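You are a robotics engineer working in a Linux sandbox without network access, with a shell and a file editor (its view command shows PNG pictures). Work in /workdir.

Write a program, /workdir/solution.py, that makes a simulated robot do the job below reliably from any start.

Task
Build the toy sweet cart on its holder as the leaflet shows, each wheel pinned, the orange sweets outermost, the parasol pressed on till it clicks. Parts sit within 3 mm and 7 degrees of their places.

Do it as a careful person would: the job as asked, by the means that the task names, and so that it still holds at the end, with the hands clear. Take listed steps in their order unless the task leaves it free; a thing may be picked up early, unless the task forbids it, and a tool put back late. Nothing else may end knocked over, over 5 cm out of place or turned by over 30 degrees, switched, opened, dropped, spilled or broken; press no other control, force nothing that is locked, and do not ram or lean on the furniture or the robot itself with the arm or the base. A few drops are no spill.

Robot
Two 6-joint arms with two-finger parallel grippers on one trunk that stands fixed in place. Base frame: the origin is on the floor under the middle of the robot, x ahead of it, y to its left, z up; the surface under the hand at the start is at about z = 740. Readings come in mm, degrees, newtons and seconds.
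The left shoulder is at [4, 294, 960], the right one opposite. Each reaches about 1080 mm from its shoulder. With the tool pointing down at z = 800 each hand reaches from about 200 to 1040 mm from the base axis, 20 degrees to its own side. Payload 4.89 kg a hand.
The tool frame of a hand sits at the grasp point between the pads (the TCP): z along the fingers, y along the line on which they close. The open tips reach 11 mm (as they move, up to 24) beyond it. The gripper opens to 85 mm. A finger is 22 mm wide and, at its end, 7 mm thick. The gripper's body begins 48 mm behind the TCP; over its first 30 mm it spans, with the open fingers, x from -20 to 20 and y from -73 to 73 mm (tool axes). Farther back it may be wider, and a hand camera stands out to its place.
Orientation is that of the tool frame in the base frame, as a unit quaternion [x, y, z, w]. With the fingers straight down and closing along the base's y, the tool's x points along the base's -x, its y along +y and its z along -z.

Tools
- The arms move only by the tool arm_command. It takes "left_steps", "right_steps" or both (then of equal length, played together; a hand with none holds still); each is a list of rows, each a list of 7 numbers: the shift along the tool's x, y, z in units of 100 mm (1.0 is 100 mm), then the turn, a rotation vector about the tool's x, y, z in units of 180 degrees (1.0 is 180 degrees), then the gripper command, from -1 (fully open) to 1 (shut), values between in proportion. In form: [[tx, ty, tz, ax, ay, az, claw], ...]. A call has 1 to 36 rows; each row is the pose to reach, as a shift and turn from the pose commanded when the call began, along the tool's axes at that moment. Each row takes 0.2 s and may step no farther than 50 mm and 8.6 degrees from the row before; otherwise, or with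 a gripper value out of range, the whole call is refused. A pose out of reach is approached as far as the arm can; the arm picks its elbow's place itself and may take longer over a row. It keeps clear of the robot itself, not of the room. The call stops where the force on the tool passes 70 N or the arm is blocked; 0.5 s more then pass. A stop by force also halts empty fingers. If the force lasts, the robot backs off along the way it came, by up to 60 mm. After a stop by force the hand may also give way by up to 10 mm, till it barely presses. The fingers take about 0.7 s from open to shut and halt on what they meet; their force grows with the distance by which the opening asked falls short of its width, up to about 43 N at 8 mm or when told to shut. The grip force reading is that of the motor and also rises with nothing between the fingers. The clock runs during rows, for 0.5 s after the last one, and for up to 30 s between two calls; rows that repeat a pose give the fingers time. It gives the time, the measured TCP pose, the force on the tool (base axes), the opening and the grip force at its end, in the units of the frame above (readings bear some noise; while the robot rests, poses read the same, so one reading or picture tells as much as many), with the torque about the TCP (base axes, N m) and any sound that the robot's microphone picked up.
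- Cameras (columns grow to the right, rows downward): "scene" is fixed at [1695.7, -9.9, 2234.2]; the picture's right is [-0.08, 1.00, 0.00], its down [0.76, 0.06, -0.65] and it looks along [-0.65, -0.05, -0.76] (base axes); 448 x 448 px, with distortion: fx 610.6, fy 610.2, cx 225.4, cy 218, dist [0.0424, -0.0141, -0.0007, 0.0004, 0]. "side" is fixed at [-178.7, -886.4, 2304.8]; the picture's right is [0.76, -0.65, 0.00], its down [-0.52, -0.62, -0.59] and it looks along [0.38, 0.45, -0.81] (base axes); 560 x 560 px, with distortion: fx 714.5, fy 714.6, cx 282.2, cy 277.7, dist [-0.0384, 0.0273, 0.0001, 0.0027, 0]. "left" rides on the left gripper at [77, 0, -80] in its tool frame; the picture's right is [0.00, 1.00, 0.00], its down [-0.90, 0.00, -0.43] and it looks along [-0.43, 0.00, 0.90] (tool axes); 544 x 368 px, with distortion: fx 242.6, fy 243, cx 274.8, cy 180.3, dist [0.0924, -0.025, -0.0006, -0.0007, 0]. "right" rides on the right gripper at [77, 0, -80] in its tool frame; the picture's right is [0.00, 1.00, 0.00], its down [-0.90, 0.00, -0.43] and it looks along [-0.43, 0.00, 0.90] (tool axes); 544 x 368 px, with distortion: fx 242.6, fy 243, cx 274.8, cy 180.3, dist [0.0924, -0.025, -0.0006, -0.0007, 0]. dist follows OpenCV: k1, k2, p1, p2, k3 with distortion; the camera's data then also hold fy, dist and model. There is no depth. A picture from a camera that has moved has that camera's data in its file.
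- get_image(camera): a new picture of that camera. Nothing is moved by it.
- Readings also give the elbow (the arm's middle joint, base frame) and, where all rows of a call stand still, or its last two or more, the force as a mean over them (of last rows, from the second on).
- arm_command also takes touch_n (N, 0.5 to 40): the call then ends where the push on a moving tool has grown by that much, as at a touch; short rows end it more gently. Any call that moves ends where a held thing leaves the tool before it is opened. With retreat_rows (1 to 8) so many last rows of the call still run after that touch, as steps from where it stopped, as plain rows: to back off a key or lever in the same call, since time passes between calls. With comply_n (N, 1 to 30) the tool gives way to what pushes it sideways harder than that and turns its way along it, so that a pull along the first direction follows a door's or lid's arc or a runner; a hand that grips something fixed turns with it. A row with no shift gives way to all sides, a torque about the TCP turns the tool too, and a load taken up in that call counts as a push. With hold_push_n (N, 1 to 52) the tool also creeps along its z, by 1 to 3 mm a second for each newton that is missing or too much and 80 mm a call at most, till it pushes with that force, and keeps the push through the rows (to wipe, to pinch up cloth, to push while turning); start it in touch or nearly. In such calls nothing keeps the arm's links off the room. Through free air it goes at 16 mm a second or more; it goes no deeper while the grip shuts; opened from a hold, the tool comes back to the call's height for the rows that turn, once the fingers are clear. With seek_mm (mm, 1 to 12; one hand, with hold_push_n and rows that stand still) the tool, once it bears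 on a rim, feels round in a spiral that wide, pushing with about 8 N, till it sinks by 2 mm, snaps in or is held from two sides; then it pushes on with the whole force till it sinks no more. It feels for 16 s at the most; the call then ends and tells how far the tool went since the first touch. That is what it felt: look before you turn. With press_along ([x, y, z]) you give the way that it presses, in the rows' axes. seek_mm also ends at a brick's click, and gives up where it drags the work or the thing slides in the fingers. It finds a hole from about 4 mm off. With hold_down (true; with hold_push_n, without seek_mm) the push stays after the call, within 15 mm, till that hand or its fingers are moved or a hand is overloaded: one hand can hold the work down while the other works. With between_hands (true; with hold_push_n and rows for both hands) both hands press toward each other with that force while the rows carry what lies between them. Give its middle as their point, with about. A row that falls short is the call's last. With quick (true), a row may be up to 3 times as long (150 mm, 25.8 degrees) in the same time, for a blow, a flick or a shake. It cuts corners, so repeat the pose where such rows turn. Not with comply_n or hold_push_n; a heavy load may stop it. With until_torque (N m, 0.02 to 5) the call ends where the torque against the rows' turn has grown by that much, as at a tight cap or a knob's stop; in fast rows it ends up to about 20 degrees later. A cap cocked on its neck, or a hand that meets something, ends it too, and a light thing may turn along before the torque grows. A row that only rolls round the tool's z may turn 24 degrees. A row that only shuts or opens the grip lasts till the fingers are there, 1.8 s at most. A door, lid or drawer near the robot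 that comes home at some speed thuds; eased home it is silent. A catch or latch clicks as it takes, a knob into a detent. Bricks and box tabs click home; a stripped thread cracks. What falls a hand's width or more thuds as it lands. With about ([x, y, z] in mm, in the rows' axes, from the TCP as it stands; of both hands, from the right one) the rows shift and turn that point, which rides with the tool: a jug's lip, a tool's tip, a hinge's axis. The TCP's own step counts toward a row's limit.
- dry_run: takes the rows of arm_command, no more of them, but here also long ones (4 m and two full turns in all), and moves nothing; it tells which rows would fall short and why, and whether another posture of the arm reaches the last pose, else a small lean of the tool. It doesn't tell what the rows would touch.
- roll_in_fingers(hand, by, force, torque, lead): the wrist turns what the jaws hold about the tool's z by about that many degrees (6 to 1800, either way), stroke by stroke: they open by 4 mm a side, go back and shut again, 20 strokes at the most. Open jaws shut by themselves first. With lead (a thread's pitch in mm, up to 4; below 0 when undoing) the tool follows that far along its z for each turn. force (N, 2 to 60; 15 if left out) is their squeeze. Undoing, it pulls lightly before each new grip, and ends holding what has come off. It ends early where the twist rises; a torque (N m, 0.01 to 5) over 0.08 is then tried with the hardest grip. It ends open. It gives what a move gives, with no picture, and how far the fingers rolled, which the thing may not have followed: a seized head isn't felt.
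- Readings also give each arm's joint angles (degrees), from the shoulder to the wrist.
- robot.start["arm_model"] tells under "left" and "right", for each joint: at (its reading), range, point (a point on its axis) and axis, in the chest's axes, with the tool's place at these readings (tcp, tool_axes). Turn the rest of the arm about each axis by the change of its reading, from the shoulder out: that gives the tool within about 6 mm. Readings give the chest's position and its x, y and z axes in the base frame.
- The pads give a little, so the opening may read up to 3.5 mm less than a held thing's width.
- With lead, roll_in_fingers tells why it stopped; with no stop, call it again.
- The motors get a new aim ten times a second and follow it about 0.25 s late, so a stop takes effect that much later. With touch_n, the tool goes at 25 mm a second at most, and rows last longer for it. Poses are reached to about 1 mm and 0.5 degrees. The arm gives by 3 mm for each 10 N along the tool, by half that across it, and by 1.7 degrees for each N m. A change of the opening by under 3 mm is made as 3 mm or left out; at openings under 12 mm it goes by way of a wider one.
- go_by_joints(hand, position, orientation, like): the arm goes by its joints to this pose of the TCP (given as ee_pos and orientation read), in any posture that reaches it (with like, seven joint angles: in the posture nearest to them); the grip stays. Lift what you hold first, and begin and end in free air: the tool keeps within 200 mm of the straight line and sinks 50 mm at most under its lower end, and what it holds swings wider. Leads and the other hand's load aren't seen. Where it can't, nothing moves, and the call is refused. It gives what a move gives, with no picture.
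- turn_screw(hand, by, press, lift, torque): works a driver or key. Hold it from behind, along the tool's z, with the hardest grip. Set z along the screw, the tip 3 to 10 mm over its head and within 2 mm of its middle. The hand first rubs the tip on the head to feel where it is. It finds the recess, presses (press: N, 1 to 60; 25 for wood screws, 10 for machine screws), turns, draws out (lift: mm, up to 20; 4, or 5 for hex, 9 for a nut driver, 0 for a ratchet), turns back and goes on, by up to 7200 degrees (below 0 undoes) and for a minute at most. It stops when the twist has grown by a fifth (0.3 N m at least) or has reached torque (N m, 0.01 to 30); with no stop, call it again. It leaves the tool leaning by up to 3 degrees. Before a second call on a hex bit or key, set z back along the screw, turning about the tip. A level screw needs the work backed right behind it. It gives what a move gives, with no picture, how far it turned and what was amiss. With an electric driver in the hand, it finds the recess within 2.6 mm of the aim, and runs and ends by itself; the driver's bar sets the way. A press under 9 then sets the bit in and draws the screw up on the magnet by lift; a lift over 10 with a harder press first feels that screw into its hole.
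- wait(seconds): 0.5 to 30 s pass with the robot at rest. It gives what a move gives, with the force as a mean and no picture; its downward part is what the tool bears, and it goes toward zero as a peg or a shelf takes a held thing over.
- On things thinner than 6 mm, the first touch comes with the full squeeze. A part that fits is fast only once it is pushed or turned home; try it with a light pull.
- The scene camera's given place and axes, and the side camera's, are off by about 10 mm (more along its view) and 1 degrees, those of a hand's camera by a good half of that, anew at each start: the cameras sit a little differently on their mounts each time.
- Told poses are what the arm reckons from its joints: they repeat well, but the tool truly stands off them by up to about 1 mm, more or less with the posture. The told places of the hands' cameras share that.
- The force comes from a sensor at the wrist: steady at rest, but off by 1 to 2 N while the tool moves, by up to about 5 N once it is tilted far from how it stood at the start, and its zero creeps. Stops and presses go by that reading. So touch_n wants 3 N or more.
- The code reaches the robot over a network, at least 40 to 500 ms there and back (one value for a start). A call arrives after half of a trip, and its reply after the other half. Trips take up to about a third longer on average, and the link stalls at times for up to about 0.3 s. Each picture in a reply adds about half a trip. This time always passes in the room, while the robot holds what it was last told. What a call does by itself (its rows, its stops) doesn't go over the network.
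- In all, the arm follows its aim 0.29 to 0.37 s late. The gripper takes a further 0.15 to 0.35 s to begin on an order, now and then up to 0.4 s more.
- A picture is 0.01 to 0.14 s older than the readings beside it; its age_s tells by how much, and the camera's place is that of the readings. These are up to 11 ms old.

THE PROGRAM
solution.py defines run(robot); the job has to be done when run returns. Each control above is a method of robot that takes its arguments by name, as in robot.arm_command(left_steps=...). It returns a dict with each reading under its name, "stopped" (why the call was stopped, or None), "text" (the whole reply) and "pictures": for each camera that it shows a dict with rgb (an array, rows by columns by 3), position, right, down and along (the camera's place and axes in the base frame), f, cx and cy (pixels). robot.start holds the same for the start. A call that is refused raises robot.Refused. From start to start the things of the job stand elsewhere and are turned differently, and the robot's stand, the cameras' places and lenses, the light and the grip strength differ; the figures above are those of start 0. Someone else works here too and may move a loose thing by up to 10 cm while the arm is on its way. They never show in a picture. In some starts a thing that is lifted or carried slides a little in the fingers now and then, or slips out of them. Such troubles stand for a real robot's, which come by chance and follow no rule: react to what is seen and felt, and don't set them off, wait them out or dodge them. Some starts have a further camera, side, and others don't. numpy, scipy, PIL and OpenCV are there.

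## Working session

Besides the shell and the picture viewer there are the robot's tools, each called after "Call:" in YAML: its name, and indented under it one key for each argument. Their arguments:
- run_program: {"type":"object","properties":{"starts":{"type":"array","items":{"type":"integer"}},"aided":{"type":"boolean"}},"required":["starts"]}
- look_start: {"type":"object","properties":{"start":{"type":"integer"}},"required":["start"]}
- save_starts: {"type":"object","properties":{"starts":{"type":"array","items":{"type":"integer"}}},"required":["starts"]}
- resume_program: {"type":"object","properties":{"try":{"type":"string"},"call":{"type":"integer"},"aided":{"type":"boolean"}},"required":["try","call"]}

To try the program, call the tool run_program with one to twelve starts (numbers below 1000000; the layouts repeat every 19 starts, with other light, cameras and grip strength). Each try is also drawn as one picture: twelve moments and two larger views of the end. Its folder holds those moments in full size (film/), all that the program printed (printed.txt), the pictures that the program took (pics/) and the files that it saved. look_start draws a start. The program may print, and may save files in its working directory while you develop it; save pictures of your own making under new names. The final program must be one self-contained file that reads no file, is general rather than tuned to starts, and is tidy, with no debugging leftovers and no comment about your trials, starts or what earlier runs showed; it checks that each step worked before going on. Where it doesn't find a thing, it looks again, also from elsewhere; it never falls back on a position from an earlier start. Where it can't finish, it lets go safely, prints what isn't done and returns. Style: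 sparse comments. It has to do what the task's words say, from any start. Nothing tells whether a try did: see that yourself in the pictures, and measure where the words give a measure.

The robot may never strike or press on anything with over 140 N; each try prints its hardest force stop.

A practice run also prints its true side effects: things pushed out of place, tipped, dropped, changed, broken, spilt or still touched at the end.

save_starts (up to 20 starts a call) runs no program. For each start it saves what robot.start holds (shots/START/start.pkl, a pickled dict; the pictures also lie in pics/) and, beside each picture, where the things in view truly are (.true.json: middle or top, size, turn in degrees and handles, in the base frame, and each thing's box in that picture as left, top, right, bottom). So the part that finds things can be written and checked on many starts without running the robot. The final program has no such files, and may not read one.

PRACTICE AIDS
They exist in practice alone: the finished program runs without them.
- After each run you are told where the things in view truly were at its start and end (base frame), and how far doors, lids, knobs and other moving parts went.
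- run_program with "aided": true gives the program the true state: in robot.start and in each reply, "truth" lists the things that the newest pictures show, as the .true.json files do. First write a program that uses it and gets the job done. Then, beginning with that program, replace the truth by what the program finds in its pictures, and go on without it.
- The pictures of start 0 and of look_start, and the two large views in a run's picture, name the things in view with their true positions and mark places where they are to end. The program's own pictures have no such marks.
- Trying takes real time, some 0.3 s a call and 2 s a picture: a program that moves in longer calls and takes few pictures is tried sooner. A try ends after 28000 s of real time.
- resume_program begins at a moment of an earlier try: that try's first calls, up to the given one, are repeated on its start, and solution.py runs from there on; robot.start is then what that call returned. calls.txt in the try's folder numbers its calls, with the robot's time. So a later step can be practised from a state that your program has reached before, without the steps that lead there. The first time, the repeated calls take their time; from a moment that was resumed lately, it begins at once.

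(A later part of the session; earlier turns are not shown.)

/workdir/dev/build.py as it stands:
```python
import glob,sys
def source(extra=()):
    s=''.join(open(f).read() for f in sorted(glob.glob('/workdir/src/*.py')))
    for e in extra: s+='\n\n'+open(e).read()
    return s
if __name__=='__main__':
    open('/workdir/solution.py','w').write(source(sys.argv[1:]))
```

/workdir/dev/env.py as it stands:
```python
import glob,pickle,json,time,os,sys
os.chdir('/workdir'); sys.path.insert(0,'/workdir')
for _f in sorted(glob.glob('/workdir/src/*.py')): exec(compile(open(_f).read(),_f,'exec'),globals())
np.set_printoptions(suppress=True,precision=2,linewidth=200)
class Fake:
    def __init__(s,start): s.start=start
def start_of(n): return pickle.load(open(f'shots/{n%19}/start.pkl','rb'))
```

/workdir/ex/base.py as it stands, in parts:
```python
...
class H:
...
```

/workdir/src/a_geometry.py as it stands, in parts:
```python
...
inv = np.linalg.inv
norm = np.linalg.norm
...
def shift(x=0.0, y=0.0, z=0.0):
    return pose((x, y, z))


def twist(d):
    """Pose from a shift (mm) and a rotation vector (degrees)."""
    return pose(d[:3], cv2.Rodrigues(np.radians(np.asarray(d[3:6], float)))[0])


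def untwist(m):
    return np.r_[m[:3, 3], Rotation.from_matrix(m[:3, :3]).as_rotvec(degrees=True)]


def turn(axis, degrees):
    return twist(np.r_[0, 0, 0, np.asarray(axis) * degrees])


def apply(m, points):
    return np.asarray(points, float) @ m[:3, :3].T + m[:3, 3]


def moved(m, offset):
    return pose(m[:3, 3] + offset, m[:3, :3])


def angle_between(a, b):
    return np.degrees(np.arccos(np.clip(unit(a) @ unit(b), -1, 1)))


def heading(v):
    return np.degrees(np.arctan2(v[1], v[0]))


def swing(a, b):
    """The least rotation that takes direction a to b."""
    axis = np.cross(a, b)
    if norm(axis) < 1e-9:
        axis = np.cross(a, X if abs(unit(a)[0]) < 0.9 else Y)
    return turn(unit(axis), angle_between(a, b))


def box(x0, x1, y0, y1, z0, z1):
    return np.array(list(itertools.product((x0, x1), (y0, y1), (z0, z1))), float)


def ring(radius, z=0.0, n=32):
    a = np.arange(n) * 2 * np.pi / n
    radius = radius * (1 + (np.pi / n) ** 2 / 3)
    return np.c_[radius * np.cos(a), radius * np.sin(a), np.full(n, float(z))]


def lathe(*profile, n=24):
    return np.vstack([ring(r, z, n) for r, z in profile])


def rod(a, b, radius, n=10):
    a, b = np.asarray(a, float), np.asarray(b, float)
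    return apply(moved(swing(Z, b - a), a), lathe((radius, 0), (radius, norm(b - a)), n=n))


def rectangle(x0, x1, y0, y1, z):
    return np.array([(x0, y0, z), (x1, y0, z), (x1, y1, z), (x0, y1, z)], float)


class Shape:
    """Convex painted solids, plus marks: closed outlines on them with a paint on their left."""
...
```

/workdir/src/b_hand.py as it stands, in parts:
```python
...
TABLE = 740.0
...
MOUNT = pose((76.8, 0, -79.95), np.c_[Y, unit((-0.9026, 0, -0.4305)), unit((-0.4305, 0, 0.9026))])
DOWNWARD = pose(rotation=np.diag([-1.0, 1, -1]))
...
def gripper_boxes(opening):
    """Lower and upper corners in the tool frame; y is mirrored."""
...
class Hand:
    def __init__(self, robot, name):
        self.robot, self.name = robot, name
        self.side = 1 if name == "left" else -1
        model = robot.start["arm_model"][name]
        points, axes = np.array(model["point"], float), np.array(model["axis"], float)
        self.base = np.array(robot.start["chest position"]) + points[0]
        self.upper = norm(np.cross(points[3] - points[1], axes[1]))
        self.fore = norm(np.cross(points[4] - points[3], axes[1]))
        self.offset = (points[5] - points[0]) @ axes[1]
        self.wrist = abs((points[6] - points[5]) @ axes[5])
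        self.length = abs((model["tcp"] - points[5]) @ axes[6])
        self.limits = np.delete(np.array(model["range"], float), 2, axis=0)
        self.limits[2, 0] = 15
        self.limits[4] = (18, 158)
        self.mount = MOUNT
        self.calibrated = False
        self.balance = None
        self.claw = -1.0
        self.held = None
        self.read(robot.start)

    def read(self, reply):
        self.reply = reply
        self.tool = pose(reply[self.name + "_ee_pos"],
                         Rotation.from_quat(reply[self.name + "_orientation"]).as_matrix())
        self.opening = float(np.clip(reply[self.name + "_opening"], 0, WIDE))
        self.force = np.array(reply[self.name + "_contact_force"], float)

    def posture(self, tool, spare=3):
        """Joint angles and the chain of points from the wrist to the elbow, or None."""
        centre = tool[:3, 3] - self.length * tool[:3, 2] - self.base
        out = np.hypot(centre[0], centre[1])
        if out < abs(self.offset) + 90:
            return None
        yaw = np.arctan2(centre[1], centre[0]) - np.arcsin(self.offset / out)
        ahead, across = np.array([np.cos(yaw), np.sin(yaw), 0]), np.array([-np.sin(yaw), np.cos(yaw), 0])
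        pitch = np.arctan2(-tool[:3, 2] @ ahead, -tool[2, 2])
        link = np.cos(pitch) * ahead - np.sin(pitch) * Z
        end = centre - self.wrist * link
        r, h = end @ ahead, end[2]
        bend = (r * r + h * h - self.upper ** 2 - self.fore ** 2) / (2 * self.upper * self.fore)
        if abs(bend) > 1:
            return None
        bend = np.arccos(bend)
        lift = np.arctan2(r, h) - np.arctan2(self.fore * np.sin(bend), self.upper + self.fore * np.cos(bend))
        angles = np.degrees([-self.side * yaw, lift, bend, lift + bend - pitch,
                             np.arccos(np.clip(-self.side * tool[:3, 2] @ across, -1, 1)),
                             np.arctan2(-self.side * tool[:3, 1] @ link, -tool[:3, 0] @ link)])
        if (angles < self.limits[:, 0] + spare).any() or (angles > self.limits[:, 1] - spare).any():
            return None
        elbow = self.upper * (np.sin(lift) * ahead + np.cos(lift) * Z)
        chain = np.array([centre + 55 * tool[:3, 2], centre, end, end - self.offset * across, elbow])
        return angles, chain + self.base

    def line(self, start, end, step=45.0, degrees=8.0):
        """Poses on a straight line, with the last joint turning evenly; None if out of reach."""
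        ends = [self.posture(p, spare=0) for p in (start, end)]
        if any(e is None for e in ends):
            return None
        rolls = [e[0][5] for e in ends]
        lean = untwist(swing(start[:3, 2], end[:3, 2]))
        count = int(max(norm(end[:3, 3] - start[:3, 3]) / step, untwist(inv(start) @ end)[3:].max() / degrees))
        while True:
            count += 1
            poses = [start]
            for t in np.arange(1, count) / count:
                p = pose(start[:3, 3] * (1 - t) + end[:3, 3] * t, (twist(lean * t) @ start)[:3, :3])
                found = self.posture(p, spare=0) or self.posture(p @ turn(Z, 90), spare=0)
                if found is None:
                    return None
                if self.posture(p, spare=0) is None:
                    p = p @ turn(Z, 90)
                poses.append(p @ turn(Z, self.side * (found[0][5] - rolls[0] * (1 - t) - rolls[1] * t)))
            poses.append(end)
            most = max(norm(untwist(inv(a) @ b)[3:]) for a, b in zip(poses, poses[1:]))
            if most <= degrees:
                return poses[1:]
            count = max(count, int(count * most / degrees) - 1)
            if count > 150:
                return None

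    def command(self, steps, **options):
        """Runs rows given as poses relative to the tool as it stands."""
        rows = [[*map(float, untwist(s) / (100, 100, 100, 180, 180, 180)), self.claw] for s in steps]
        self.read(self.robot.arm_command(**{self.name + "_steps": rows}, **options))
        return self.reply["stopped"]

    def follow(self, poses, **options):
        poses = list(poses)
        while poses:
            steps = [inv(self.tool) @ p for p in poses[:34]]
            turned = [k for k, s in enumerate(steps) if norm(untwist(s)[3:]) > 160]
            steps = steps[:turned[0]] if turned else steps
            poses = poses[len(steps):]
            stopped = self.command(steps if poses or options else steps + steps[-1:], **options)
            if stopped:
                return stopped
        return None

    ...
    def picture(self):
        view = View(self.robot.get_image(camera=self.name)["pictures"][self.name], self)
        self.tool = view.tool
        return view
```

```bash
cd /workdir; python3 - <<'E'
s=open('src/b_hand.py').read()
old=s[s.index("    def posture(self"):s.index("        centre = tool[:3, 3] - self.length")]
s=s.replace(old,'''    def posture(self, tool):
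        """Joint angles and the chain of points from the wrist to the elbow, or None."""
''')
s=s.replace('''        if (angles < self.limits[:, 0] + spare).any() or (angles > self.limits[:, 1] - spare).any():
            return None
''','')
old=s[s.index("    def line(self"):s.index("    def command(self")]
s=s.replace(old,'''    def reaches(self, tool, spare=4):
        found = self.posture(tool)
        return found is not None and bool((np.abs(found[0] - self.limits.mean(1))
                                           < np.ptp(self.limits, axis=1) / 2 - spare).all())

    def line(self, start, end, step=45.0, degrees=8.0):
        """Poses on a straight line, with the last joint turning evenly; None if out of reach."""
        first, last = self.posture(start), self.posture(end)
        if first is None or last is None:
            return None
        lean = untwist(swing(start[:3, 2], end[:3, 2]))
        count = int(max(norm(end[:3, 3] - start[:3, 3]) / step, angle_of(inv(start) @ end) / degrees)) + 1
        while count < 150:
            poses = []
            for t in np.arange(1, count + 1) / count:
                p = pose(start[:3, 3] * (1 - t) + end[:3, 3] * t, (twist(lean * t) @ start)[:3, :3])
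                found = self.posture(p)
                if found is None:
                    return None
                poses.append(p @ turn(Z, self.side * (found[0][5] - first[0][5] * (1 - t) - last[0][5] * t)))
            most = max(angle_of(inv(a) @ b) for a, b in zip([start] + poses, poses))
            if most <= degrees:
                return poses if all(self.reaches(p, spare=0) for p in poses) else None
            count = max(count + 1, int(count * most / degrees))
        return None

''')
s=s.replace("if norm(untwist(s)[3:]) > 160]","if angle_of(s) > 160]")
open('src/b_hand.py','w').write(s)
s=open('src/a_geometry.py').read()
s=s.replace('''def heading(v):''','''def angle_of(m):
    return np.degrees(np.arccos(np.clip((np.trace(m[:3, :3]) - 1) / 2, -1, 1)))


def heading(v):''')
open('src/a_geometry.py','w').write(s)
E
cat > src/c_sight.py <<'E'


# ---------------------------------------------------------------- pictures

# Hue band in degrees and saturation band.
BANDS = {
    "magenta": (-42, -14, 0.35, 1.0), "red": (-10, 7, 0.45, 1.0), "orange": (9, 22, 0.68, 1.0),
    "brown": (12, 31, 0.28, 0.9), "wood": (27, 52, 0.2, 0.64), "brass": (34, 60, 0.56, 1.0),
    "green": (90, 155, 0.35, 1.0), "blue": (203, 235, 0.42, 1.0)}


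def ramp(x, zero, one):
    return np.clip((x - zero) / (one - zero), 0, 1)


def likeness(hsv, paint):
    """How well colours fit a paint, 0 to 1. Brightness is in units of the table's."""
    hue, saturation, value = hsv[..., 0], hsv[..., 1], hsv[..., 2]
    best = 0
    for name in paint.split("+"):
        if name == "white":
            like = ramp(saturation, 0.3, 0.2) * ramp(value, 1.15, 1.7)
        elif name == "table":
            like = ramp(saturation, 0.35, 0.25) * ramp(value, 2.0, 1.6)
        else:
            low, high, pale, full = BANDS[name]
            off = np.abs((hue - (low + high) / 2 + 180) % 360 - 180) - (high - low) / 2
            like = (ramp(off, 4, -1) * ramp(saturation, pale - 0.1, pale + 0.02)
                    * ramp(saturation, full + 0.08, full) * ramp(value, 0.15, 0.35))
        best = np.maximum(best, like)
    return best


def to_hsv(rgb):
    return cv2.cvtColor(np.ascontiguousarray(rgb, np.float32), cv2.COLOR_RGB2HSV)


class View:
    """An undistorted, colour-balanced picture of a hand's camera."""

    def __init__(self, picture, hand):
        self.hand, self.opening = hand, hand.opening
        self.f, self.centre = picture["f"], np.array([picture["cx"], picture["cy"]])
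        self.size = picture["rgb"].shape[1::-1]
        self.lens = np.array([[self.f, 0, self.centre[0]], [0, self.f, self.centre[1]], [0, 0, 1]])
        told = self.lens.copy()
        told[1, 1] = picture.get("fy", self.f)
        maps = cv2.initUndistortRectifyMap(told, np.array(picture.get("dist", [0.0] * 5)), None, self.lens,
                                           self.size, cv2.CV_32FC1)
        rgb = cv2.remap(picture["rgb"], *maps, cv2.INTER_CUBIC).astype(np.float32)
        self.frame = cv2.erode(cv2.remap(np.ones(rgb.shape[:2], np.uint8), *maps, cv2.INTER_NEAREST),
                               np.ones((7, 7)), borderValue=0)
        u, _, v = np.linalg.svd(np.c_[picture["right"], picture["down"], picture["along"]])
        self.tool = pose(picture["position"], u @ v) @ inv(MOUNT)
        self.mask_fingers()
        grey = rgb[::3, ::3][self.free[::3, ::3]]
        grey = grey[np.ptp(grey, axis=1) < 0.35 * grey.max(1)]
        grey = grey[grey[:, 1] <= 1.8 * np.percentile(grey[:, 1], 25)] if len(grey) > 100 else np.full((1, 3), 60.0)
        grey = np.maximum(np.median(grey, axis=0), 5)
        if hand.balance is None:
            hand.balance = np.array([0.97, 1, 1.03]) * grey[1] / grey
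        self.rgb = (rgb * hand.balance / grey[1]).astype(np.float32)
        self.maps = {}

    @property
    def pose(self):
        return self.tool @ self.hand.mount

    def mask_fingers(self):
        fingers = np.zeros(self.frame.shape, np.uint8)
        for low, high in list(zip(*gripper_boxes(self.opening + 1)))[:6]:
            for mirror in (1, -1):
                self.paint_over(fingers, apply(inv(self.hand.mount), box(*np.c_[low, high].ravel()) * (1, mirror, 1)))
        grown = 5 if self.hand.calibrated else 45
        self.free = self.frame > cv2.dilate(fingers, np.ones((grown, grown)))

    def paint_over(self, image, points):
        if points[:, 2].max() > 15:
            cv2.fillConvexPoly(image, cv2.convexHull(self.pixels(points).round().astype(np.int32)), 1)

    def pixels(self, points):
        return points[:, :2] / np.maximum(points[:, 2:], 5) * self.f + self.centre

    def shows(self, uv):
        ok = (uv > 0).all(1) & (uv < np.array(self.size) - 1).all(1)
        ok[ok] = self.free[uv[ok, 1].astype(int), uv[ok, 0].astype(int)]
        return ok

    def like(self, paint):
        if paint not in self.maps:
            self.maps[paint] = (likeness(to_hsv(cv2.GaussianBlur(self.rgb, (0, 0), 0.6)), paint) * 255).astype(np.uint8)
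        return self.maps[paint] / np.float32(255)

    def sample(self, uv):
        uv = uv.astype(np.float32)
        return cv2.remap(self.rgb, uv[..., 0], uv[..., 1], cv2.INTER_LINEAR)

    def hiders(self, shape, place, others):
        """Those of the other things that may stand in front of this one."""
        eye = self.pose[:3, 3]
        to = apply(place, shape.middle) - eye
        found = []
        for other in others:
            past = other.centre - eye
            spread = np.arcsin(np.minimum([shape.radius / norm(to), other.shape.radius / norm(past)], 1)).sum()
            if norm(past) - other.shape.radius < norm(to) + shape.radius \
                    and angle_between(to, past) < np.degrees(spread):
                found.append(other)
        return found

    def edges(self, shape, place, reach, hiders=(), spacing=None):
        """Looks across the shape's outline for its edges.

        Returns points, their gradients (pixels per mm), the edges' offsets and their strengths.
        """
        camera = self.pose
        to_camera = inv(camera) @ place
        size = shape.radius / max(norm(apply(to_camera, shape.middle)), 30) * self.f
        outline = shape.outline(to_camera, self, spacing or float(np.clip(size / 14, 1.5, 4)))
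        if outline is None:
            return None
        i, j, t, normal, paint, solid = outline
        points = shape.points[i] + (shape.points[j] - shape.points[i]) * t[:, None]
        q = apply(to_camera, points)
        uv = self.pixels(q)
        ok = self.shows(uv + 2 * normal) & self.shows(uv - 2 * normal)
        points, q, uv, normal, paint, solid = (a[ok] for a in (points, q, uv, normal, paint, solid))
        if len(q) < 4:
            return None
        beside = q + np.c_[normal, np.zeros(len(q))] * q[:, 2:] / self.f * (solid >= 0)[:, None]
        before = 1 - 1.2 / norm(q, axis=1)[:, None]
        back = inv(to_camera)
        entry = shape.entry(back[:3, 3], apply(back, beside))
        hidden = (entry < before) | (np.isfinite(entry) & (shape.paints == paint[:, None]) & (solid >= 0)[:, None])
        ok = ~(hidden & (np.arange(entry.shape[1]) != solid[:, None])).any(1)
        for other in hiders:
            back = inv(other.place) @ camera
            if ok.any():
                ok[ok] = ~(other.shape.entry(back[:3, 3], apply(back, beside[ok])) < before[ok]).any(1)
        points, q, uv, normal, paint, solid = (a[ok] for a in (points, q, uv, normal, paint, solid))
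        if len(q) < 4:
            return None
        steps = np.arange(-reach - 2, reach + 2.01, 0.5)
        line = uv[:, None] + steps[None, :, None] * normal[:, None]
        along = normal[:, None, ::-1] * (0.6, -0.6)
        colours = (self.sample(line + along) + self.sample(line - along)) / 2
        hsv, like = to_hsv(colours), np.zeros(colours.shape[:2])
        for name in set(paint):
            like[paint == name] = likeness(hsv[paint == name], name)
        slope = norm(colours[:, 4:] - colours[:, :-4], axis=2)
        contrast = slope[:, 1:-1] / (norm(colours[:, 5:-1] + colours[:, 1:-5], axis=2) / 2 + 0.7)
        strength = (np.minimum(contrast / 0.22, 1) * np.maximum(like[:, :-6], like[:, 1:-5])
                    * (1 - 0.6 * like[:, 6:] * (solid >= 0)[:, None])
                    * (slope[:, 1:-1] >= slope[:, :-2]) * (slope[:, 1:-1] > slope[:, 2:]))
        steps = steps[3:-3]
        k = (strength * (1 + contrast) * np.exp(-0.7 * (steps / reach) ** 2)).argmax(1)
        n = np.arange(len(k))
        a, b, c = slope[n, k], slope[n, k + 1], slope[n, k + 2]
        offset = steps[k] + np.clip(0.25 * (a - c) / np.minimum(a - 2 * b + c, -1e-6), -0.25, 0.25)
        gradient = np.c_[normal, -(normal * q[:, :2]).sum(1) / q[:, 2]] * self.f / q[:, 2:]
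        return apply(place, points), gradient @ camera[:3, :3].T, offset, strength[n, k]


class Fit:
    """The place of a shape that agrees best with some views.

    The shape may shift and turn about the axes of the frame by about the given spreads (mm, degrees).
    """

    def __init__(self, shape, place, views, spreads, reaches=(5, 3, 2, 1.5), frame=None, others=()):
        self.shape, self.start, self.place = shape, place, place
        self.frame = pose(apply(place, shape.middle)) if frame is None else frame
        self.prior = np.diag(1 / np.square(np.array(spreads, float)))
        self.change = np.zeros(6)
        self.views = [(v, v.hiders(shape, place, others)) for v in views]
        self.refine(reaches)

    def refine(self, reaches):
        for reach in reaches:
            rows, offsets, weights, good, seen = [np.zeros((0, 6))], [[]], [[]], [], []
            for view, hiders in self.views:
                found = view.edges(self.shape, self.place, reach, hiders)
                if found is None:
                    continue
                points, gradient, offset, strength = found
                points, gradient = apply(inv(self.frame), points) - self.change[:3], gradient @ self.frame[:3, :3]
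                rows.append(np.c_[gradient, np.radians(np.cross(points, gradient))])
                offsets.append(offset)
                weights.append(strength * min(1, 60 / len(offset)))
                good.append((np.minimum(strength * 1.5, 1) * ramp(np.abs(offset), 1.8, 0.9)).sum())
                seen.append(len(offset))
            rows, offsets, weights = np.vstack(rows), np.concatenate(offsets), np.concatenate(weights)
            step, scale = np.zeros(6), max(reach / 3, 0.5)
            for widen in (3, 1.5, 1, 1):
                w = weights / (1 + ((offsets - rows @ step) / (scale * widen)) ** 2) / scale ** 2
                self.information = (rows.T * w) @ rows
                step = np.linalg.solve(self.information + self.prior, rows.T @ (w * offsets) - self.prior @ self.change)
            self.change += step
            self.place = self.frame @ twist(self.change) @ inv(self.frame) @ self.start
            self.seen = sum(seen)
            self.score = sum(good) / (self.seen + 5)
        return self


def view_pose(target, distance, azimuth, elevation):
    """A tool pose from which the camera sees the target ahead, clear of the fingers."""
    tool = turn(Z, azimuth) @ turn(Y, elevation - 76) @ DOWNWARD
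    ray = turn(Z, azimuth)[:3, :3] @ (np.cos(np.radians(elevation)), 0, -np.sin(np.radians(elevation)))
    return moved(tool, target - distance * ray - (tool @ MOUNT)[:3, 3])
E
cat > src/d_models.py <<'E'


# ---------------------------------------------------------------- the things

DECK = 78.9
AXLE = (58.0, 55.0)
PIN_HOLE = 85.5


def hole(radius, x, y, z, n=24):
    return ring(radius, z, n)[::-1] + (x, y, 0)


def slot(x, y, half_x, half_y, z):
    return rectangle(x - half_x, x + half_x, y - half_y, y + half_y, z)[::-1]


def chassis_shape():
    solids = [(box(-102, 102, -46, 46, 66, DECK), "brown"), (lathe((11.5, DECK), (11.5, 93)), "brass"),
              (box(-48, 48, -36, 36, 0, 66), "wood"), (rod((131, -32, 85), (131, 32, 85), 3), "brass")]
    marks = [(rectangle(-102, 102, -46, 46, DECK), "brown")]
    for s in (-1, 1):
        x = s * AXLE[0]
        solids += [(box(x - 8.7, x + 8.7, -55, 55, 46, 66), "brown"),
                   (rod((102, s * 32, 72), (131, s * 32, 85), 3), "brass")]
        marks += [(slot(0, s * 37, 74.75, 5.1, DECK), "brown"), (slot(s * 92, 0, 5.1, 28.7, DECK), "brown"),
                  (hole(12.6, s * 30, 0, DECK), "brown"), (hole(12.6, s * 64, 0, DECK), "brown")]
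        for side in (-1, 1):
            axle = shift(x, 0, AXLE[1]) @ turn(X, -90 * side)
            solids.append((apply(axle, lathe((6, 55), (6, 93), (4, 96), n=16)), "wood"))
            mouth = hole(2.5, 0, 0, 0, 12)
            mouth[:, 2] = np.sqrt(36 - mouth[:, 0] ** 2)
            marks.append((mouth + (x, side * PIN_HOLE, AXLE[1]), "wood"))
    return Shape(solids, marks)


CHASSIS = chassis_shape()


class Thing:
    def __init__(self, shape, place):
        self.shape, self.place = shape, place

    @property
    def centre(self):
        return apply(self.place, self.shape.middle)
E
cat > src/e_world.py <<'E'


# ---------------------------------------------------------------- finding things

CELL = 2.0
CORNER = np.array([260.0, -860.0])
GRID = (440, 860)
ON_TABLE = (30, 30, 0.3, 0.2, 0.2, 30)


def plan_view(view, image, height):
    """The picture as it falls on a level plane; rows run along y."""
    cells = np.array([[CELL, 0, CORNER[0]], [0, CELL, CORNER[1]], [0, 0, TABLE + height], [0, 0, 1]])
    to_picture = view.lens @ (inv(view.pose) @ cells)[:3]
    plan = cv2.warpPerspective(image, to_picture, GRID, flags=cv2.INTER_LINEAR | cv2.WARP_INVERSE_MAP)
    depth = to_picture[2, 2] + to_picture[2, 0] * np.arange(GRID[0]) + to_picture[2, 1] * np.arange(GRID[1])[:, None]
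    return plan * ((depth > 30) & (depth < 700))


def find_chassis(views):
    fits = []
    for view in views:
        deck = (plan_view(view, view.like("brown") * view.free, DECK) > 0.5).astype(np.uint8)
        deck = cv2.morphologyEx(cv2.morphologyEx(deck, cv2.MORPH_CLOSE, np.ones((7, 7))), cv2.MORPH_OPEN, np.ones((17, 17)))
        for contour in cv2.findContours(deck, cv2.RETR_EXTERNAL, cv2.CHAIN_APPROX_SIMPLE)[0]:
            middle, size, angle = cv2.minAreaRect(contour)
            if 160 < max(size) * CELL < 260 and 75 < min(size) * CELL < 150:
                for yaw in np.array([0, 180]) + angle + 90 * (size[0] < size[1]):
                    place = shift(*(CORNER + np.array(middle) * CELL), TABLE) @ turn(Z, yaw)
                    fits.append(Fit(CHASSIS, place, [view], (30, 30, 8, 1, 1, 20), (9, 7, 5, 3, 2, 1.5, 1.5)))
    return max(fits, key=lambda f: f.score * min(f.seen, 200), default=None)
E
cat > dev/draw.py <<'E'
def picture_of(view,sc=1):
    im=np.clip(view.rgb*62,0,255).astype(np.uint8); im[~view.free]//=2
    return cv2.resize(im,None,fx=sc,fy=sc,interpolation=cv2.INTER_CUBIC)
def draw(view,things,sc=1,im=None,col=(0,255,255),others=None):
    if im is None: im=picture_of(view,sc)
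    for t in things:
        oth=[o for o in (things if others is None else others) if o is not t]
        e=view.edges(t.shape,t.place,1,view.hiders(t.shape,t.place,oth),spacing=3/sc)
        if e is None: continue
        uv=((view.pixels(apply(inv(view.pose),e[0]))+.5)*sc).astype(int)
        im[uv[:,1],uv[:,0]]=col
    return im
def crop(view,things,centre,half,size=300,others=None):
    q=apply(inv(view.pose),centre); c=view.pixels(q[None])[0]; w=half/q[2]*view.f; sc=size/2/w
    A=np.array([[sc,0,size/2-c[0]*sc],[0,sc,size/2-c[1]*sc]]); im=cv2.warpAffine(picture_of(view),A,(size,size),flags=cv2.INTER_CUBIC)
    for t in things:
        oth=[o for o in (things if others is None else others) if o is not t]
        e=view.edges(t.shape,t.place,1,view.hiders(t.shape,t.place,oth),spacing=5/sc)
        if e is None: continue
        for p in view.pixels(apply(inv(view.pose),e[0]))@A[:,:2].T+A[:,2]:
            if (p>0).all() and (p<size-1).all(): im[int(p[1]+.5),int(p[0]+.5)]=(0,255,255)
    return im
def label(im,text):
    cv2.putText(im,str(text),(4,16),cv2.FONT_HERSHEY_SIMPLEX,.5,(255,255,0),1); return im
def sheet(ims,cols,out='v/a.png'):
    ims=list(ims); ims+=[np.zeros_like(ims[0])]*(-len(ims)%cols)
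    cv2.imwrite(out,np.vstack([np.hstack(ims[i:i+cols]) for i in range(0,len(ims),cols)])[...,::-1])
E
echo "exec(open('/workdir/dev/draw.py').read())" >> dev/env.py
python3 - <<'E'
exec(open('/workdir/dev/env.py').read())
ims=[]
for s in range(19):
    r=Fake(start_of(s)); H={n:Hand(r,n) for n in('left','right')}
    V=[View(r.start['pictures'][n],H[n]) for n in H]
    t=time.time(); f=find_chassis(V)
    print(s,H['left'].balance,H['right'].balance,f and (f.place[:3,3],round(heading(f.place[:3,0]),1),round(f.score,2),f.seen),round(time.time()-t,2))
    if s<6: ims+=[draw(v,[Thing(CHASSIS,f.place)] if f else []) for v in V]
sheet(ims,3)
E
```

```text
0 [1.   1.   1.03] [1.   1.   1.03] (array([580.62, -67.06, 735.02]), np.float64(-0.6), np.float64(0.91), 537) 0.06
1 [1.01 1.   1.  ] [1.01 1.   0.97] (array([576.82,  78.64, 736.18]), np.float64(-179.6), np.float64(0.9), 480) 0.1
2 [0.96 1.   1.13] [0.97 1.   1.14] (array([626.19,  76.57, 733.19]), np.float64(-0.1), np.float64(0.84), 370) 0.13
3 [0.97 1.   1.08] [0.99 1.   1.01] (array([720.22,  86.35, 740.38]), np.float64(0.5), np.float64(0.85), 395) 0.08
4 [1.   1.   1.01] [1.03 1.   1.  ] (array([626.77, -65.05, 740.29]), np.float64(-0.0), np.float64(0.89), 554) 0.11
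5 [0.99 1.   0.99] [1.02 1.   0.96] (array([580.07, -71.21, 741.67]), np.float64(-1.5), np.float64(0.56), 521) 0.1
6 [1.   1.   1.04] [1.01 1.   1.  ] (array([580.69, -15.71, 749.58]), np.float64(0.1), np.float64(0.88), 501) 0.06
7 [0.95 1.   1.04] [0.99 1.   1.04] (array([629.67, -17.84, 739.62]), np.float64(-0.4), np.float64(0.92), 475) 0.09
8 [0.94 1.   1.08] [0.97 1.   1.05] (array([677.04, 131.46, 747.79]), np.float64(0.5), np.float64(0.84), 339) 0.1
9 [0.99 1.   1.01] [1.05 1.   0.96] None 0.01
10 [0.95 1.   1.07] [0.95 1.   1.05] (array([764.59, 696.43, 737.72]), np.float64(6.8), np.float64(0.21), 217) 0.04
11 [0.93 1.   1.03] [0.99 1.   1.01] (array([623.99, -28.65, 743.82]), np.float64(-0.2), np.float64(0.9), 518) 0.09
12 [1.01 1.   1.  ] [1.03 1.   0.96] (array([725.73, -24.2 , 748.4 ]), np.float64(-0.2), np.float64(0.86), 419) 0.08
13 [0.96 1.   1.1 ] [0.96 1.   1.06] (array([565.15, -76.5 , 751.87]), np.float64(-0.3), np.float64(0.86), 588) 0.09
14 [0.99 1.   1.01] [0.99 1.   1.01] (array([567.06,  29.41, 750.69]), np.float64(0.3), np.float64(0.89), 504) 0.1
15 [1.05 1.   1.  ] [1.04 1.   1.01] None 0.01
16 [1.   1.   1.02] [1. 1. 1.] None 0.01
17 [1.08 1.   0.98] [0.97 1.   0.97] (array([579.16,  27.55, 736.67]), np.float64(-0.3), np.float64(0.9), 463) 0.13
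18 [1.02 1.   1.03] [0.99 1.   1.04] (array([628.79, -19.1 , 734.39]), np.float64(0.3), np.float64(0.92), 536) 0.06
```

View /workdir/v/a.png

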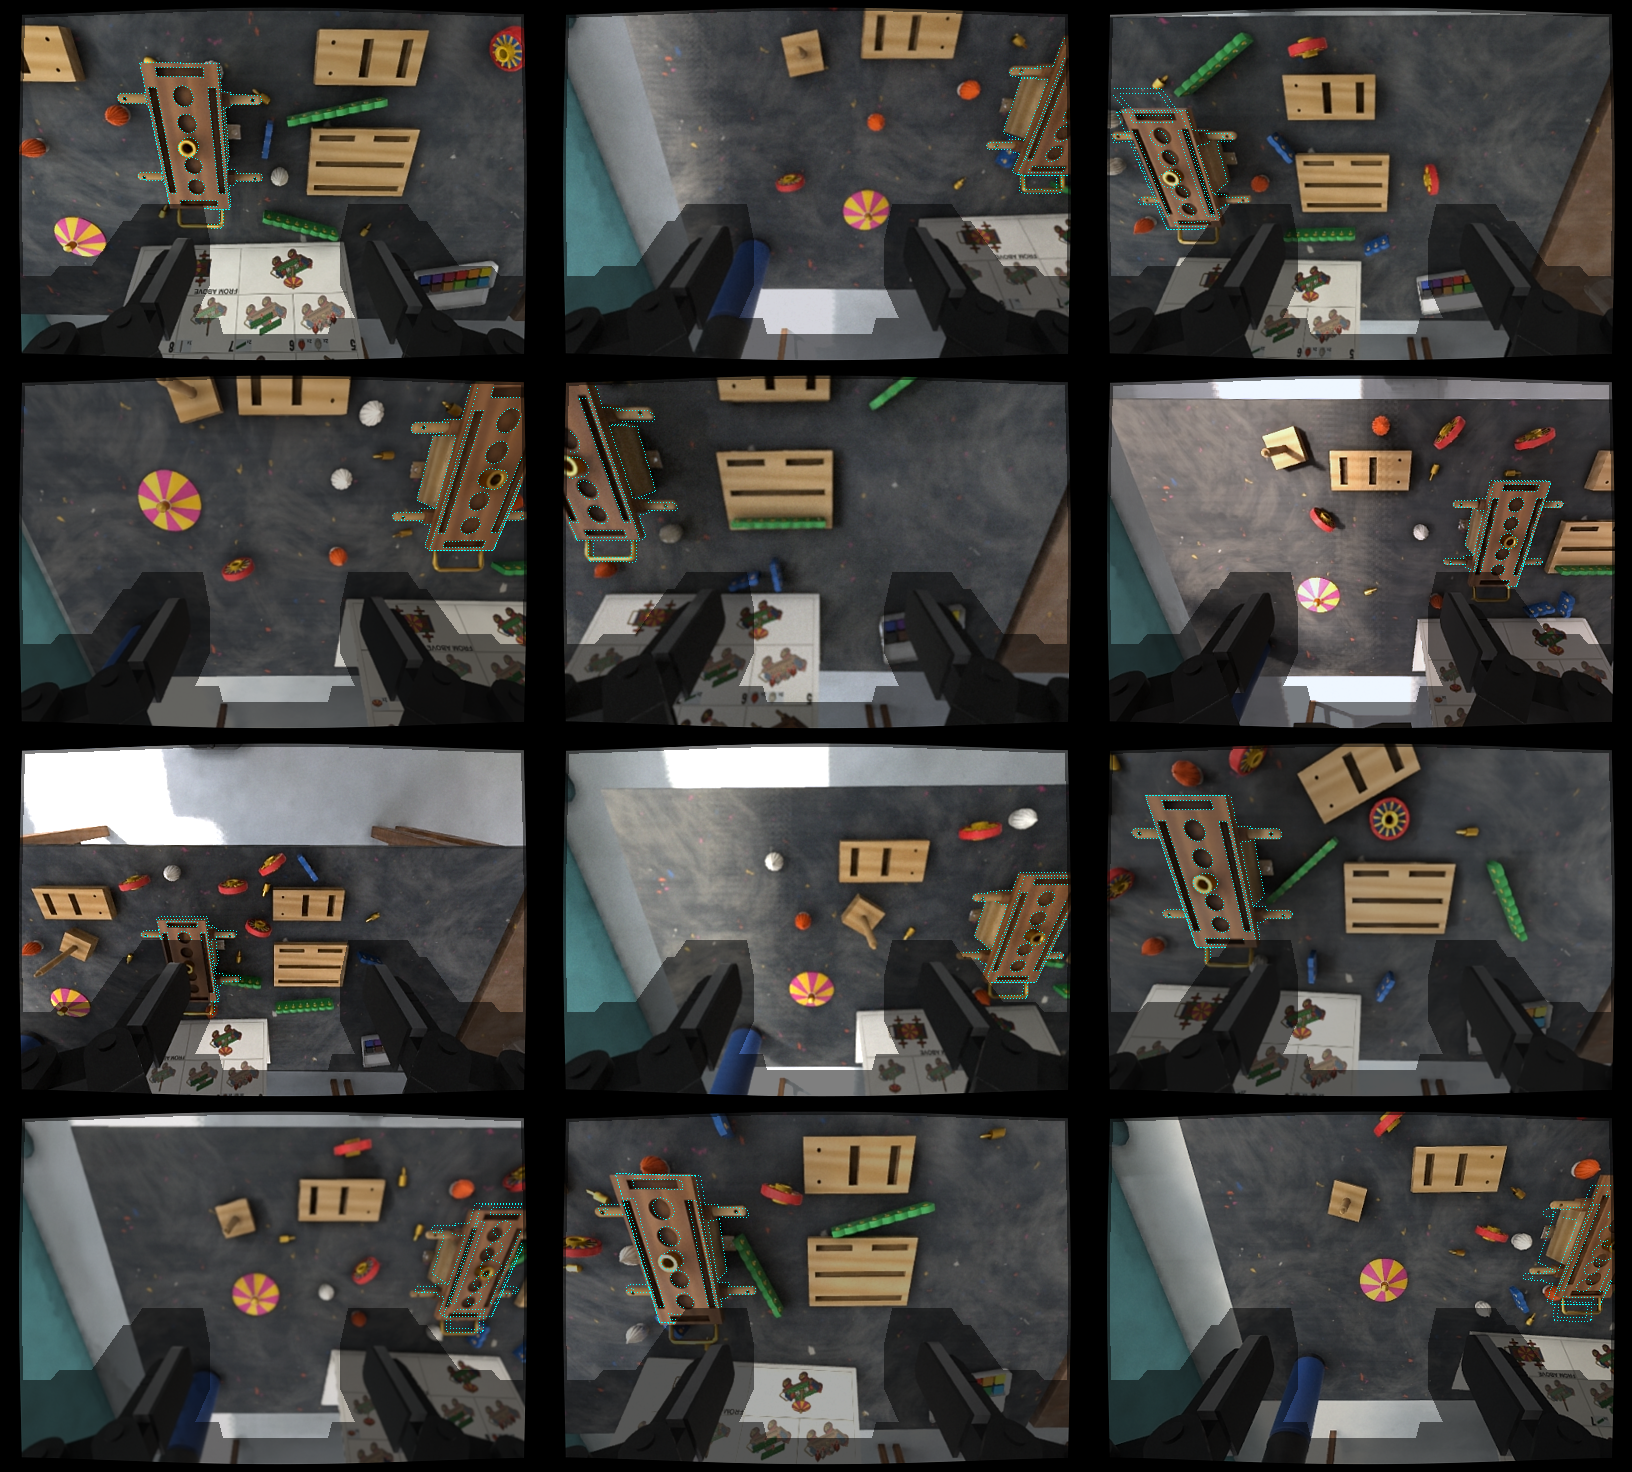

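```bash
cd /workdir; cat > dev/survey0.py <<'E'
import pickle,time
def run(robot):
    t0=time.time()
    hands={n:Hand(robot,n) for n in('left','right')}
    log=[]
    def go(h,tool):
        L=h.line(h.tool,tool)
        if L is None: print('no line',h.name,tool[:3,3]); return False
        s=h.follow(L)
        if s: print('stopped',s)
        return True
    def shot(h,tag):
        pic=robot.get_image(camera=h.name)['pictures'][h.name]
        log.append(dict(pic=pic,hand=h.name,tag=tag,opening=h.opening,read=h.tool))
        v=View(pic,h); h.tool=v.tool
        return v
    park=lambda h: go(h,shift(400,h.side*520,1080)@DOWNWARD)
    park(hands['right'])
    cart=None
    for h in hands.values():
        s=h.side
        go(h,view_pose(np.array([640,s*30,790]),380,0,76)); V=[shot(h,'over')]
        f=find_chassis(V)
        if cart is None and (f is None or f.score<.6):
            for x in(540,740):
                go(h,view_pose(np.array([x,s*30,790]),380,0,76)); V.append(shot(h,'over'))
            f=find_chassis(V)
        if cart is None: cart=f.place[:3,3]*(1,1,0)+(0,0,790); print('cart',cart,f.score)
        for x,d in((860,390),(650,320),(420,320)):
            if go(h,view_pose(np.array([x,s*320,740]),d,0,76)): shot(h,'table')
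        for az,el,d in((90,78,230),(0,50,260),(-60,42,250),(-90,80,230),(-120,42,250),(-160,64,240)):
            if go(h,view_pose(cart,d,s*az,el)): shot(h,'cart')
        for y in(110,310,510):
            if go(h,view_pose(np.array([650,s*y,740]),350,-s*90,76)): shot(h,'table')
        if s>0: park(h)
    pickle.dump(dict(log=log,start={k:v for k,v in robot.start.items() if k!='pictures'}),open('survey.pkl','wb'))
    print('time',time.time()-t0,hands['right'].reply['clock'])
E
python3 dev/build.py dev/survey0.py
```

```text
(no output)
```

Call:
run_program:
  starts: [0,1,2,3]

```text
start 0: the program ran to its end; ended at 80 s after 54 calls; force stops 0; side effects: none; picture: runs/005_start0/film.png
truly, at the start (base frame, mm): cart wheel middle [452.0, 360.0, 768.0], turned 121.0 degrees; brass linchpin middle [767.0, 228.0, 746.0], turned 65.0 degrees; cart wheel middle [368.0, 234.0, 768.0], turned 7.0 degrees; brass linchpin middle [518.0, 24.0, 746.0], turned 143.0 degrees; cart wheel middle [718.0, -514.0, 768.0], turned 9.0 degrees; brass linchpin middle [476.0, -131.0, 746.0], turned -30.0 degrees; cart wheel middle [415.0, -452.0, 768.0], turned 146.0 degrees; brass linchpin middle [729.0, -166.0, 746.0], turned 59.0 degrees; long cart board middle [752.0, 97.0, 756.0], turned -106.0 degrees; long cart board middle [538.0, 137.0, 756.0], turned -77.0 degrees; short cart board middle [583.0, 33.0, 756.0], turned 171.0 degrees; short cart board middle [658.0, -94.0, 756.0], turned 170.0 degrees; orange plaster sweet middle [548.0, -200.0, 761.0], turned -9.0 degrees; white plaster sweet middle [484.0, -46.0, 761.0], turned -168.0 degrees; white plaster sweet middle [650.0, 54.0, 761.0], turned 141.0 degrees; orange plaster sweet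 middle [603.0, -354.0, 761.0], turned 5.0 degrees
truly, at the end (base frame, mm): cart wheel middle [452.0, 360.0, 768.0], turned 121.0 degrees; brass linchpin middle [767.0, 228.0, 746.0], turned 65.0 degrees; cart wheel middle [368.0, 234.0, 768.0], turned 7.0 degrees; brass linchpin middle [518.0, 24.0, 746.0], turned 143.0 degrees; cart wheel middle [718.0, -514.0, 768.0], turned 9.0 degrees; brass linchpin middle [476.0, -131.0, 746.0], turned -30.0 degrees; cart wheel middle [415.0, -452.0, 768.0], turned 146.0 degrees; brass linchpin middle [729.0, -166.0, 746.0], turned 59.0 degrees; long cart board middle [752.0, 97.0, 756.0], turned -106.0 degrees; long cart board middle [538.0, 137.0, 756.0], turned -77.0 degrees; short cart board middle [583.0, 33.0, 756.0], turned 171.0 degrees; short cart board middle [658.0, -94.0, 756.0], turned 170.0 degrees; orange plaster sweet middle [548.0, -200.0, 761.0], turned -9.0 degrees; white plaster sweet middle [484.0, -46.0, 761.0], turned -168.0 degrees; white plaster sweet middle [650.0, 54.0, 761.0], turned 141.0 degrees; orange plaster sweet middle [603.0, -354.0, 761.0], turned 5.0 degrees
cart [580.83449325 -66.6261182  790.        ] 0.9054935410691428
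time 94.42923879623413 80.0

start 1: the program ran to its end; ended at 88 s after 54 calls; force stops 0; side effects: none; picture: runs/005_start1/film.png
truly, at the start (base frame, mm): cart wheel middle [608.0, 503.0, 768.0], turned 98.0 degrees; brass linchpin middle [680.0, 30.0, 746.0], turned -162.0 degrees; cart wheel middle [394.0, 298.0, 768.0], turned -166.0 degrees; brass linchpin middle [492.0, 56.0, 746.0], turned 153.0 degrees; cart wheel middle [382.0, -67.0, 768.0], turned -170.0 degrees; brass linchpin middle [553.0, -26.0, 746.0], turned -178.0 degrees; cart wheel middle [735.0, -254.0, 768.0], turned -164.0 degrees; brass linchpin middle [441.0, 49.0, 746.0], turned 34.0 degrees; long cart board middle [418.0, 145.0, 756.0], turned 123.0 degrees; long cart board middle [743.0, 286.0, 756.0], turned -88.0 degrees; short cart board middle [772.0, 407.0, 756.0], turned 119.0 degrees; short cart board middle [550.0, 233.0, 756.0], turned 34.0 degrees; orange plaster sweet middle [622.0, 180.0, 761.0], turned -16.0 degrees; white plaster sweet middle [499.0, -57.0, 761.0], turned -174.0 degrees; white plaster sweet middle [586.0, -88.0, 761.0], turned -102.0 degrees; orange plaster sweet middle [718.0, -79.0, 761.0], turned -15.0 degrees
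truly, at the end (base frame, mm): cart wheel middle [608.0, 503.0, 768.0], turned 98.0 degrees; brass linchpin middle [680.0, 30.0, 746.0], turned -162.0 degrees; cart wheel middle [394.0, 298.0, 768.0], turned -166.0 degrees; brass linchpin middle [492.0, 56.0, 746.0], turned 153.0 degrees; cart wheel middle [382.0, -67.0, 768.0], turned -170.0 degrees; brass linchpin middle [553.0, -26.0, 746.0], turned -178.0 degrees; cart wheel middle [735.0, -254.0, 768.0], turned -164.0 degrees; brass linchpin middle [441.0, 49.0, 746.0], turned 34.0 degrees; long cart board middle [418.0, 145.0, 756.0], turned 123.0 degrees; long cart board middle [743.0, 286.0, 756.0], turned -88.0 degrees; short cart board middle [772.0, 407.0, 756.0], turned 119.0 degrees; short cart board middle [550.0, 233.0, 756.0], turned 34.0 degrees; orange plaster sweet middle [622.0, 180.0, 761.0], turned -16.0 degrees; white plaster sweet middle [499.0, -57.0, 761.0], turned -174.0 degrees; white plaster sweet middle [586.0, -88.0, 761.0], turned -102.0 degrees; orange plaster sweet middle [718.0, -79.0, 761.0], turned -15.0 degrees
cart [571.63694669  85.50383531 790.        ] 0.9365480123189659
time 103.2116425037384 87.3

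start 2: the program ran to its end; ended at 74 s after 54 calls; force stops 0; side effects: none; picture: runs/005_start2/film.png
truly, at the start (base frame, mm): cart wheel middle [461.0, 112.0, 768.0], turned -154.0 degrees; brass linchpin middle [521.0, 104.0, 746.0], turned 2.0 degrees; cart wheel middle [436.0, 368.0, 768.0], turned -13.0 degrees; brass linchpin middle [431.0, 281.0, 746.0], turned 136.0 degrees; cart wheel middle [452.0, -34.0, 768.0], turned 52.0 degrees; brass linchpin middle [519.0, -45.0, 746.0], turned -108.0 degrees; cart wheel middle [605.0, -256.0, 768.0], turned -45.0 degrees; brass linchpin middle [789.0, -160.0, 746.0], turned 23.0 degrees; long cart board middle [719.0, 319.0, 765.0], turned -89.0 degrees; long cart board middle [513.0, 517.0, 756.0], turned 125.0 degrees; short cart board middle [836.0, 246.0, 756.0], turned 109.0 degrees; short cart board middle [823.0, 306.0, 756.0], turned 6.0 degrees; orange plaster sweet middle [812.0, -3.0, 761.0], turned -61.0 degrees; white plaster sweet middle [743.0, 132.0, 761.0], turned -118.0 degrees; white plaster sweet middle [637.0, -59.0, 761.0], turned -59.0 degrees; orange plaster sweet middle [441.0, -148.0, 761.0], turned -36.0 degrees
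truly, at the end (base frame, mm): cart wheel middle [461.0, 112.0, 768.0], turned -154.0 degrees; brass linchpin middle [521.0, 104.0, 746.0], turned 2.0 degrees; cart wheel middle [436.0, 368.0, 768.0], turned -13.0 degrees; brass linchpin middle [431.0, 281.0, 746.0], turned 136.0 degrees; cart wheel middle [452.0, -34.0, 768.0], turned 52.0 degrees; brass linchpin middle [519.0, -45.0, 746.0], turned -108.0 degrees; cart wheel middle [605.0, -256.0, 768.0], turned -45.0 degrees; brass linchpin middle [789.0, -160.0, 746.0], turned 23.0 degrees; long cart board middle [719.0, 319.0, 765.0], turned -89.0 degrees; long cart board middle [513.0, 517.0, 756.0], turned 125.0 degrees; short cart board middle [836.0, 246.0, 756.0], turned 109.0 degrees; short cart board middle [823.0, 306.0, 756.0], turned 6.0 degrees; orange plaster sweet middle [812.0, -3.0, 761.0], turned -61.0 degrees; white plaster sweet middle [743.0, 132.0, 761.0], turned -118.0 degrees; white plaster sweet middle [637.0, -59.0, 761.0], turned -59.0 degrees; orange plaster sweet middle [441.0, -148.0, 761.0], turned -36.0 degrees
cart [622.84632958  79.58137775 790.        ] 0.8671407516155281
time 90.70599508285522 74.2

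start 3: the program ran to its end; ended at 79 s after 54 calls; force stops 0; side effects: none; picture: runs/005_start3/film.png
truly, at the start (base frame, mm): cart wheel middle [528.0, 251.0, 768.0], turned 35.0 degrees; brass linchpin middle [586.0, 237.0, 746.0], turned -109.0 degrees; cart wheel middle [664.0, 222.0, 768.0], turned 161.0 degrees; brass linchpin middle [649.0, 470.0, 746.0], turned -144.0 degrees; cart wheel middle [565.0, -20.0, 768.0], turned 13.0 degrees; brass linchpin middle [754.0, 170.0, 746.0], turned 80.0 degrees; cart wheel middle [572.0, 174.0, 768.0], turned -176.0 degrees; brass linchpin middle [763.0, -94.0, 746.0], turned -121.0 degrees; long cart board middle [816.0, 149.0, 756.0], turned -98.0 degrees; long cart board middle [900.0, 333.0, 756.0], turned 97.0 degrees; short cart board middle [536.0, 320.0, 756.0], turned 38.0 degrees; short cart board middle [753.0, 479.0, 756.0], turned 71.0 degrees; orange plaster sweet middle [728.0, -305.0, 761.0], turned -127.0 degrees; white plaster sweet middle [614.0, -350.0, 761.0], turned 124.0 degrees; white plaster sweet middle [549.0, 52.0, 761.0], turned 92.0 degrees; orange plaster sweet middle [920.0, 90.0, 761.0], turned 121.0 degrees
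truly, at the end (base frame, mm): cart wheel middle [528.0, 251.0, 768.0], turned 35.0 degrees; brass linchpin middle [586.0, 237.0, 746.0], turned -109.0 degrees; cart wheel middle [664.0, 222.0, 768.0], turned 161.0 degrees; brass linchpin middle [649.0, 470.0, 746.0], turned -144.0 degrees; cart wheel middle [565.0, -20.0, 768.0], turned 13.0 degrees; brass linchpin middle [754.0, 170.0, 746.0], turned 80.0 degrees; cart wheel middle [572.0, 174.0, 768.0], turned -176.0 degrees; brass linchpin middle [763.0, -94.0, 746.0], turned -121.0 degrees; long cart board middle [816.0, 149.0, 756.0], turned -98.0 degrees; long cart board middle [900.0, 333.0, 756.0], turned 97.0 degrees; short cart board middle [536.0, 320.0, 756.0], turned 38.0 degrees; short cart board middle [753.0, 479.0, 756.0], turned 71.0 degrees; orange plaster sweet middle [728.0, -305.0, 761.0], turned -127.0 degrees; white plaster sweet middle [614.0, -350.0, 761.0], turned 124.0 degrees; white plaster sweet middle [549.0, 52.0, 761.0], turned 92.0 degrees; orange plaster sweet middle [920.0, 90.0, 761.0], turned 121.0 degrees
cart [725.44625347  82.39957623 790.        ] 0.8825791507619962
time 95.95520567893982 79.1
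```

```bash
cd /workdir; ls runs
```

```text
002_start4
003_start0
004_start0
005_start0
005_start1
005_start2
005_start3
```

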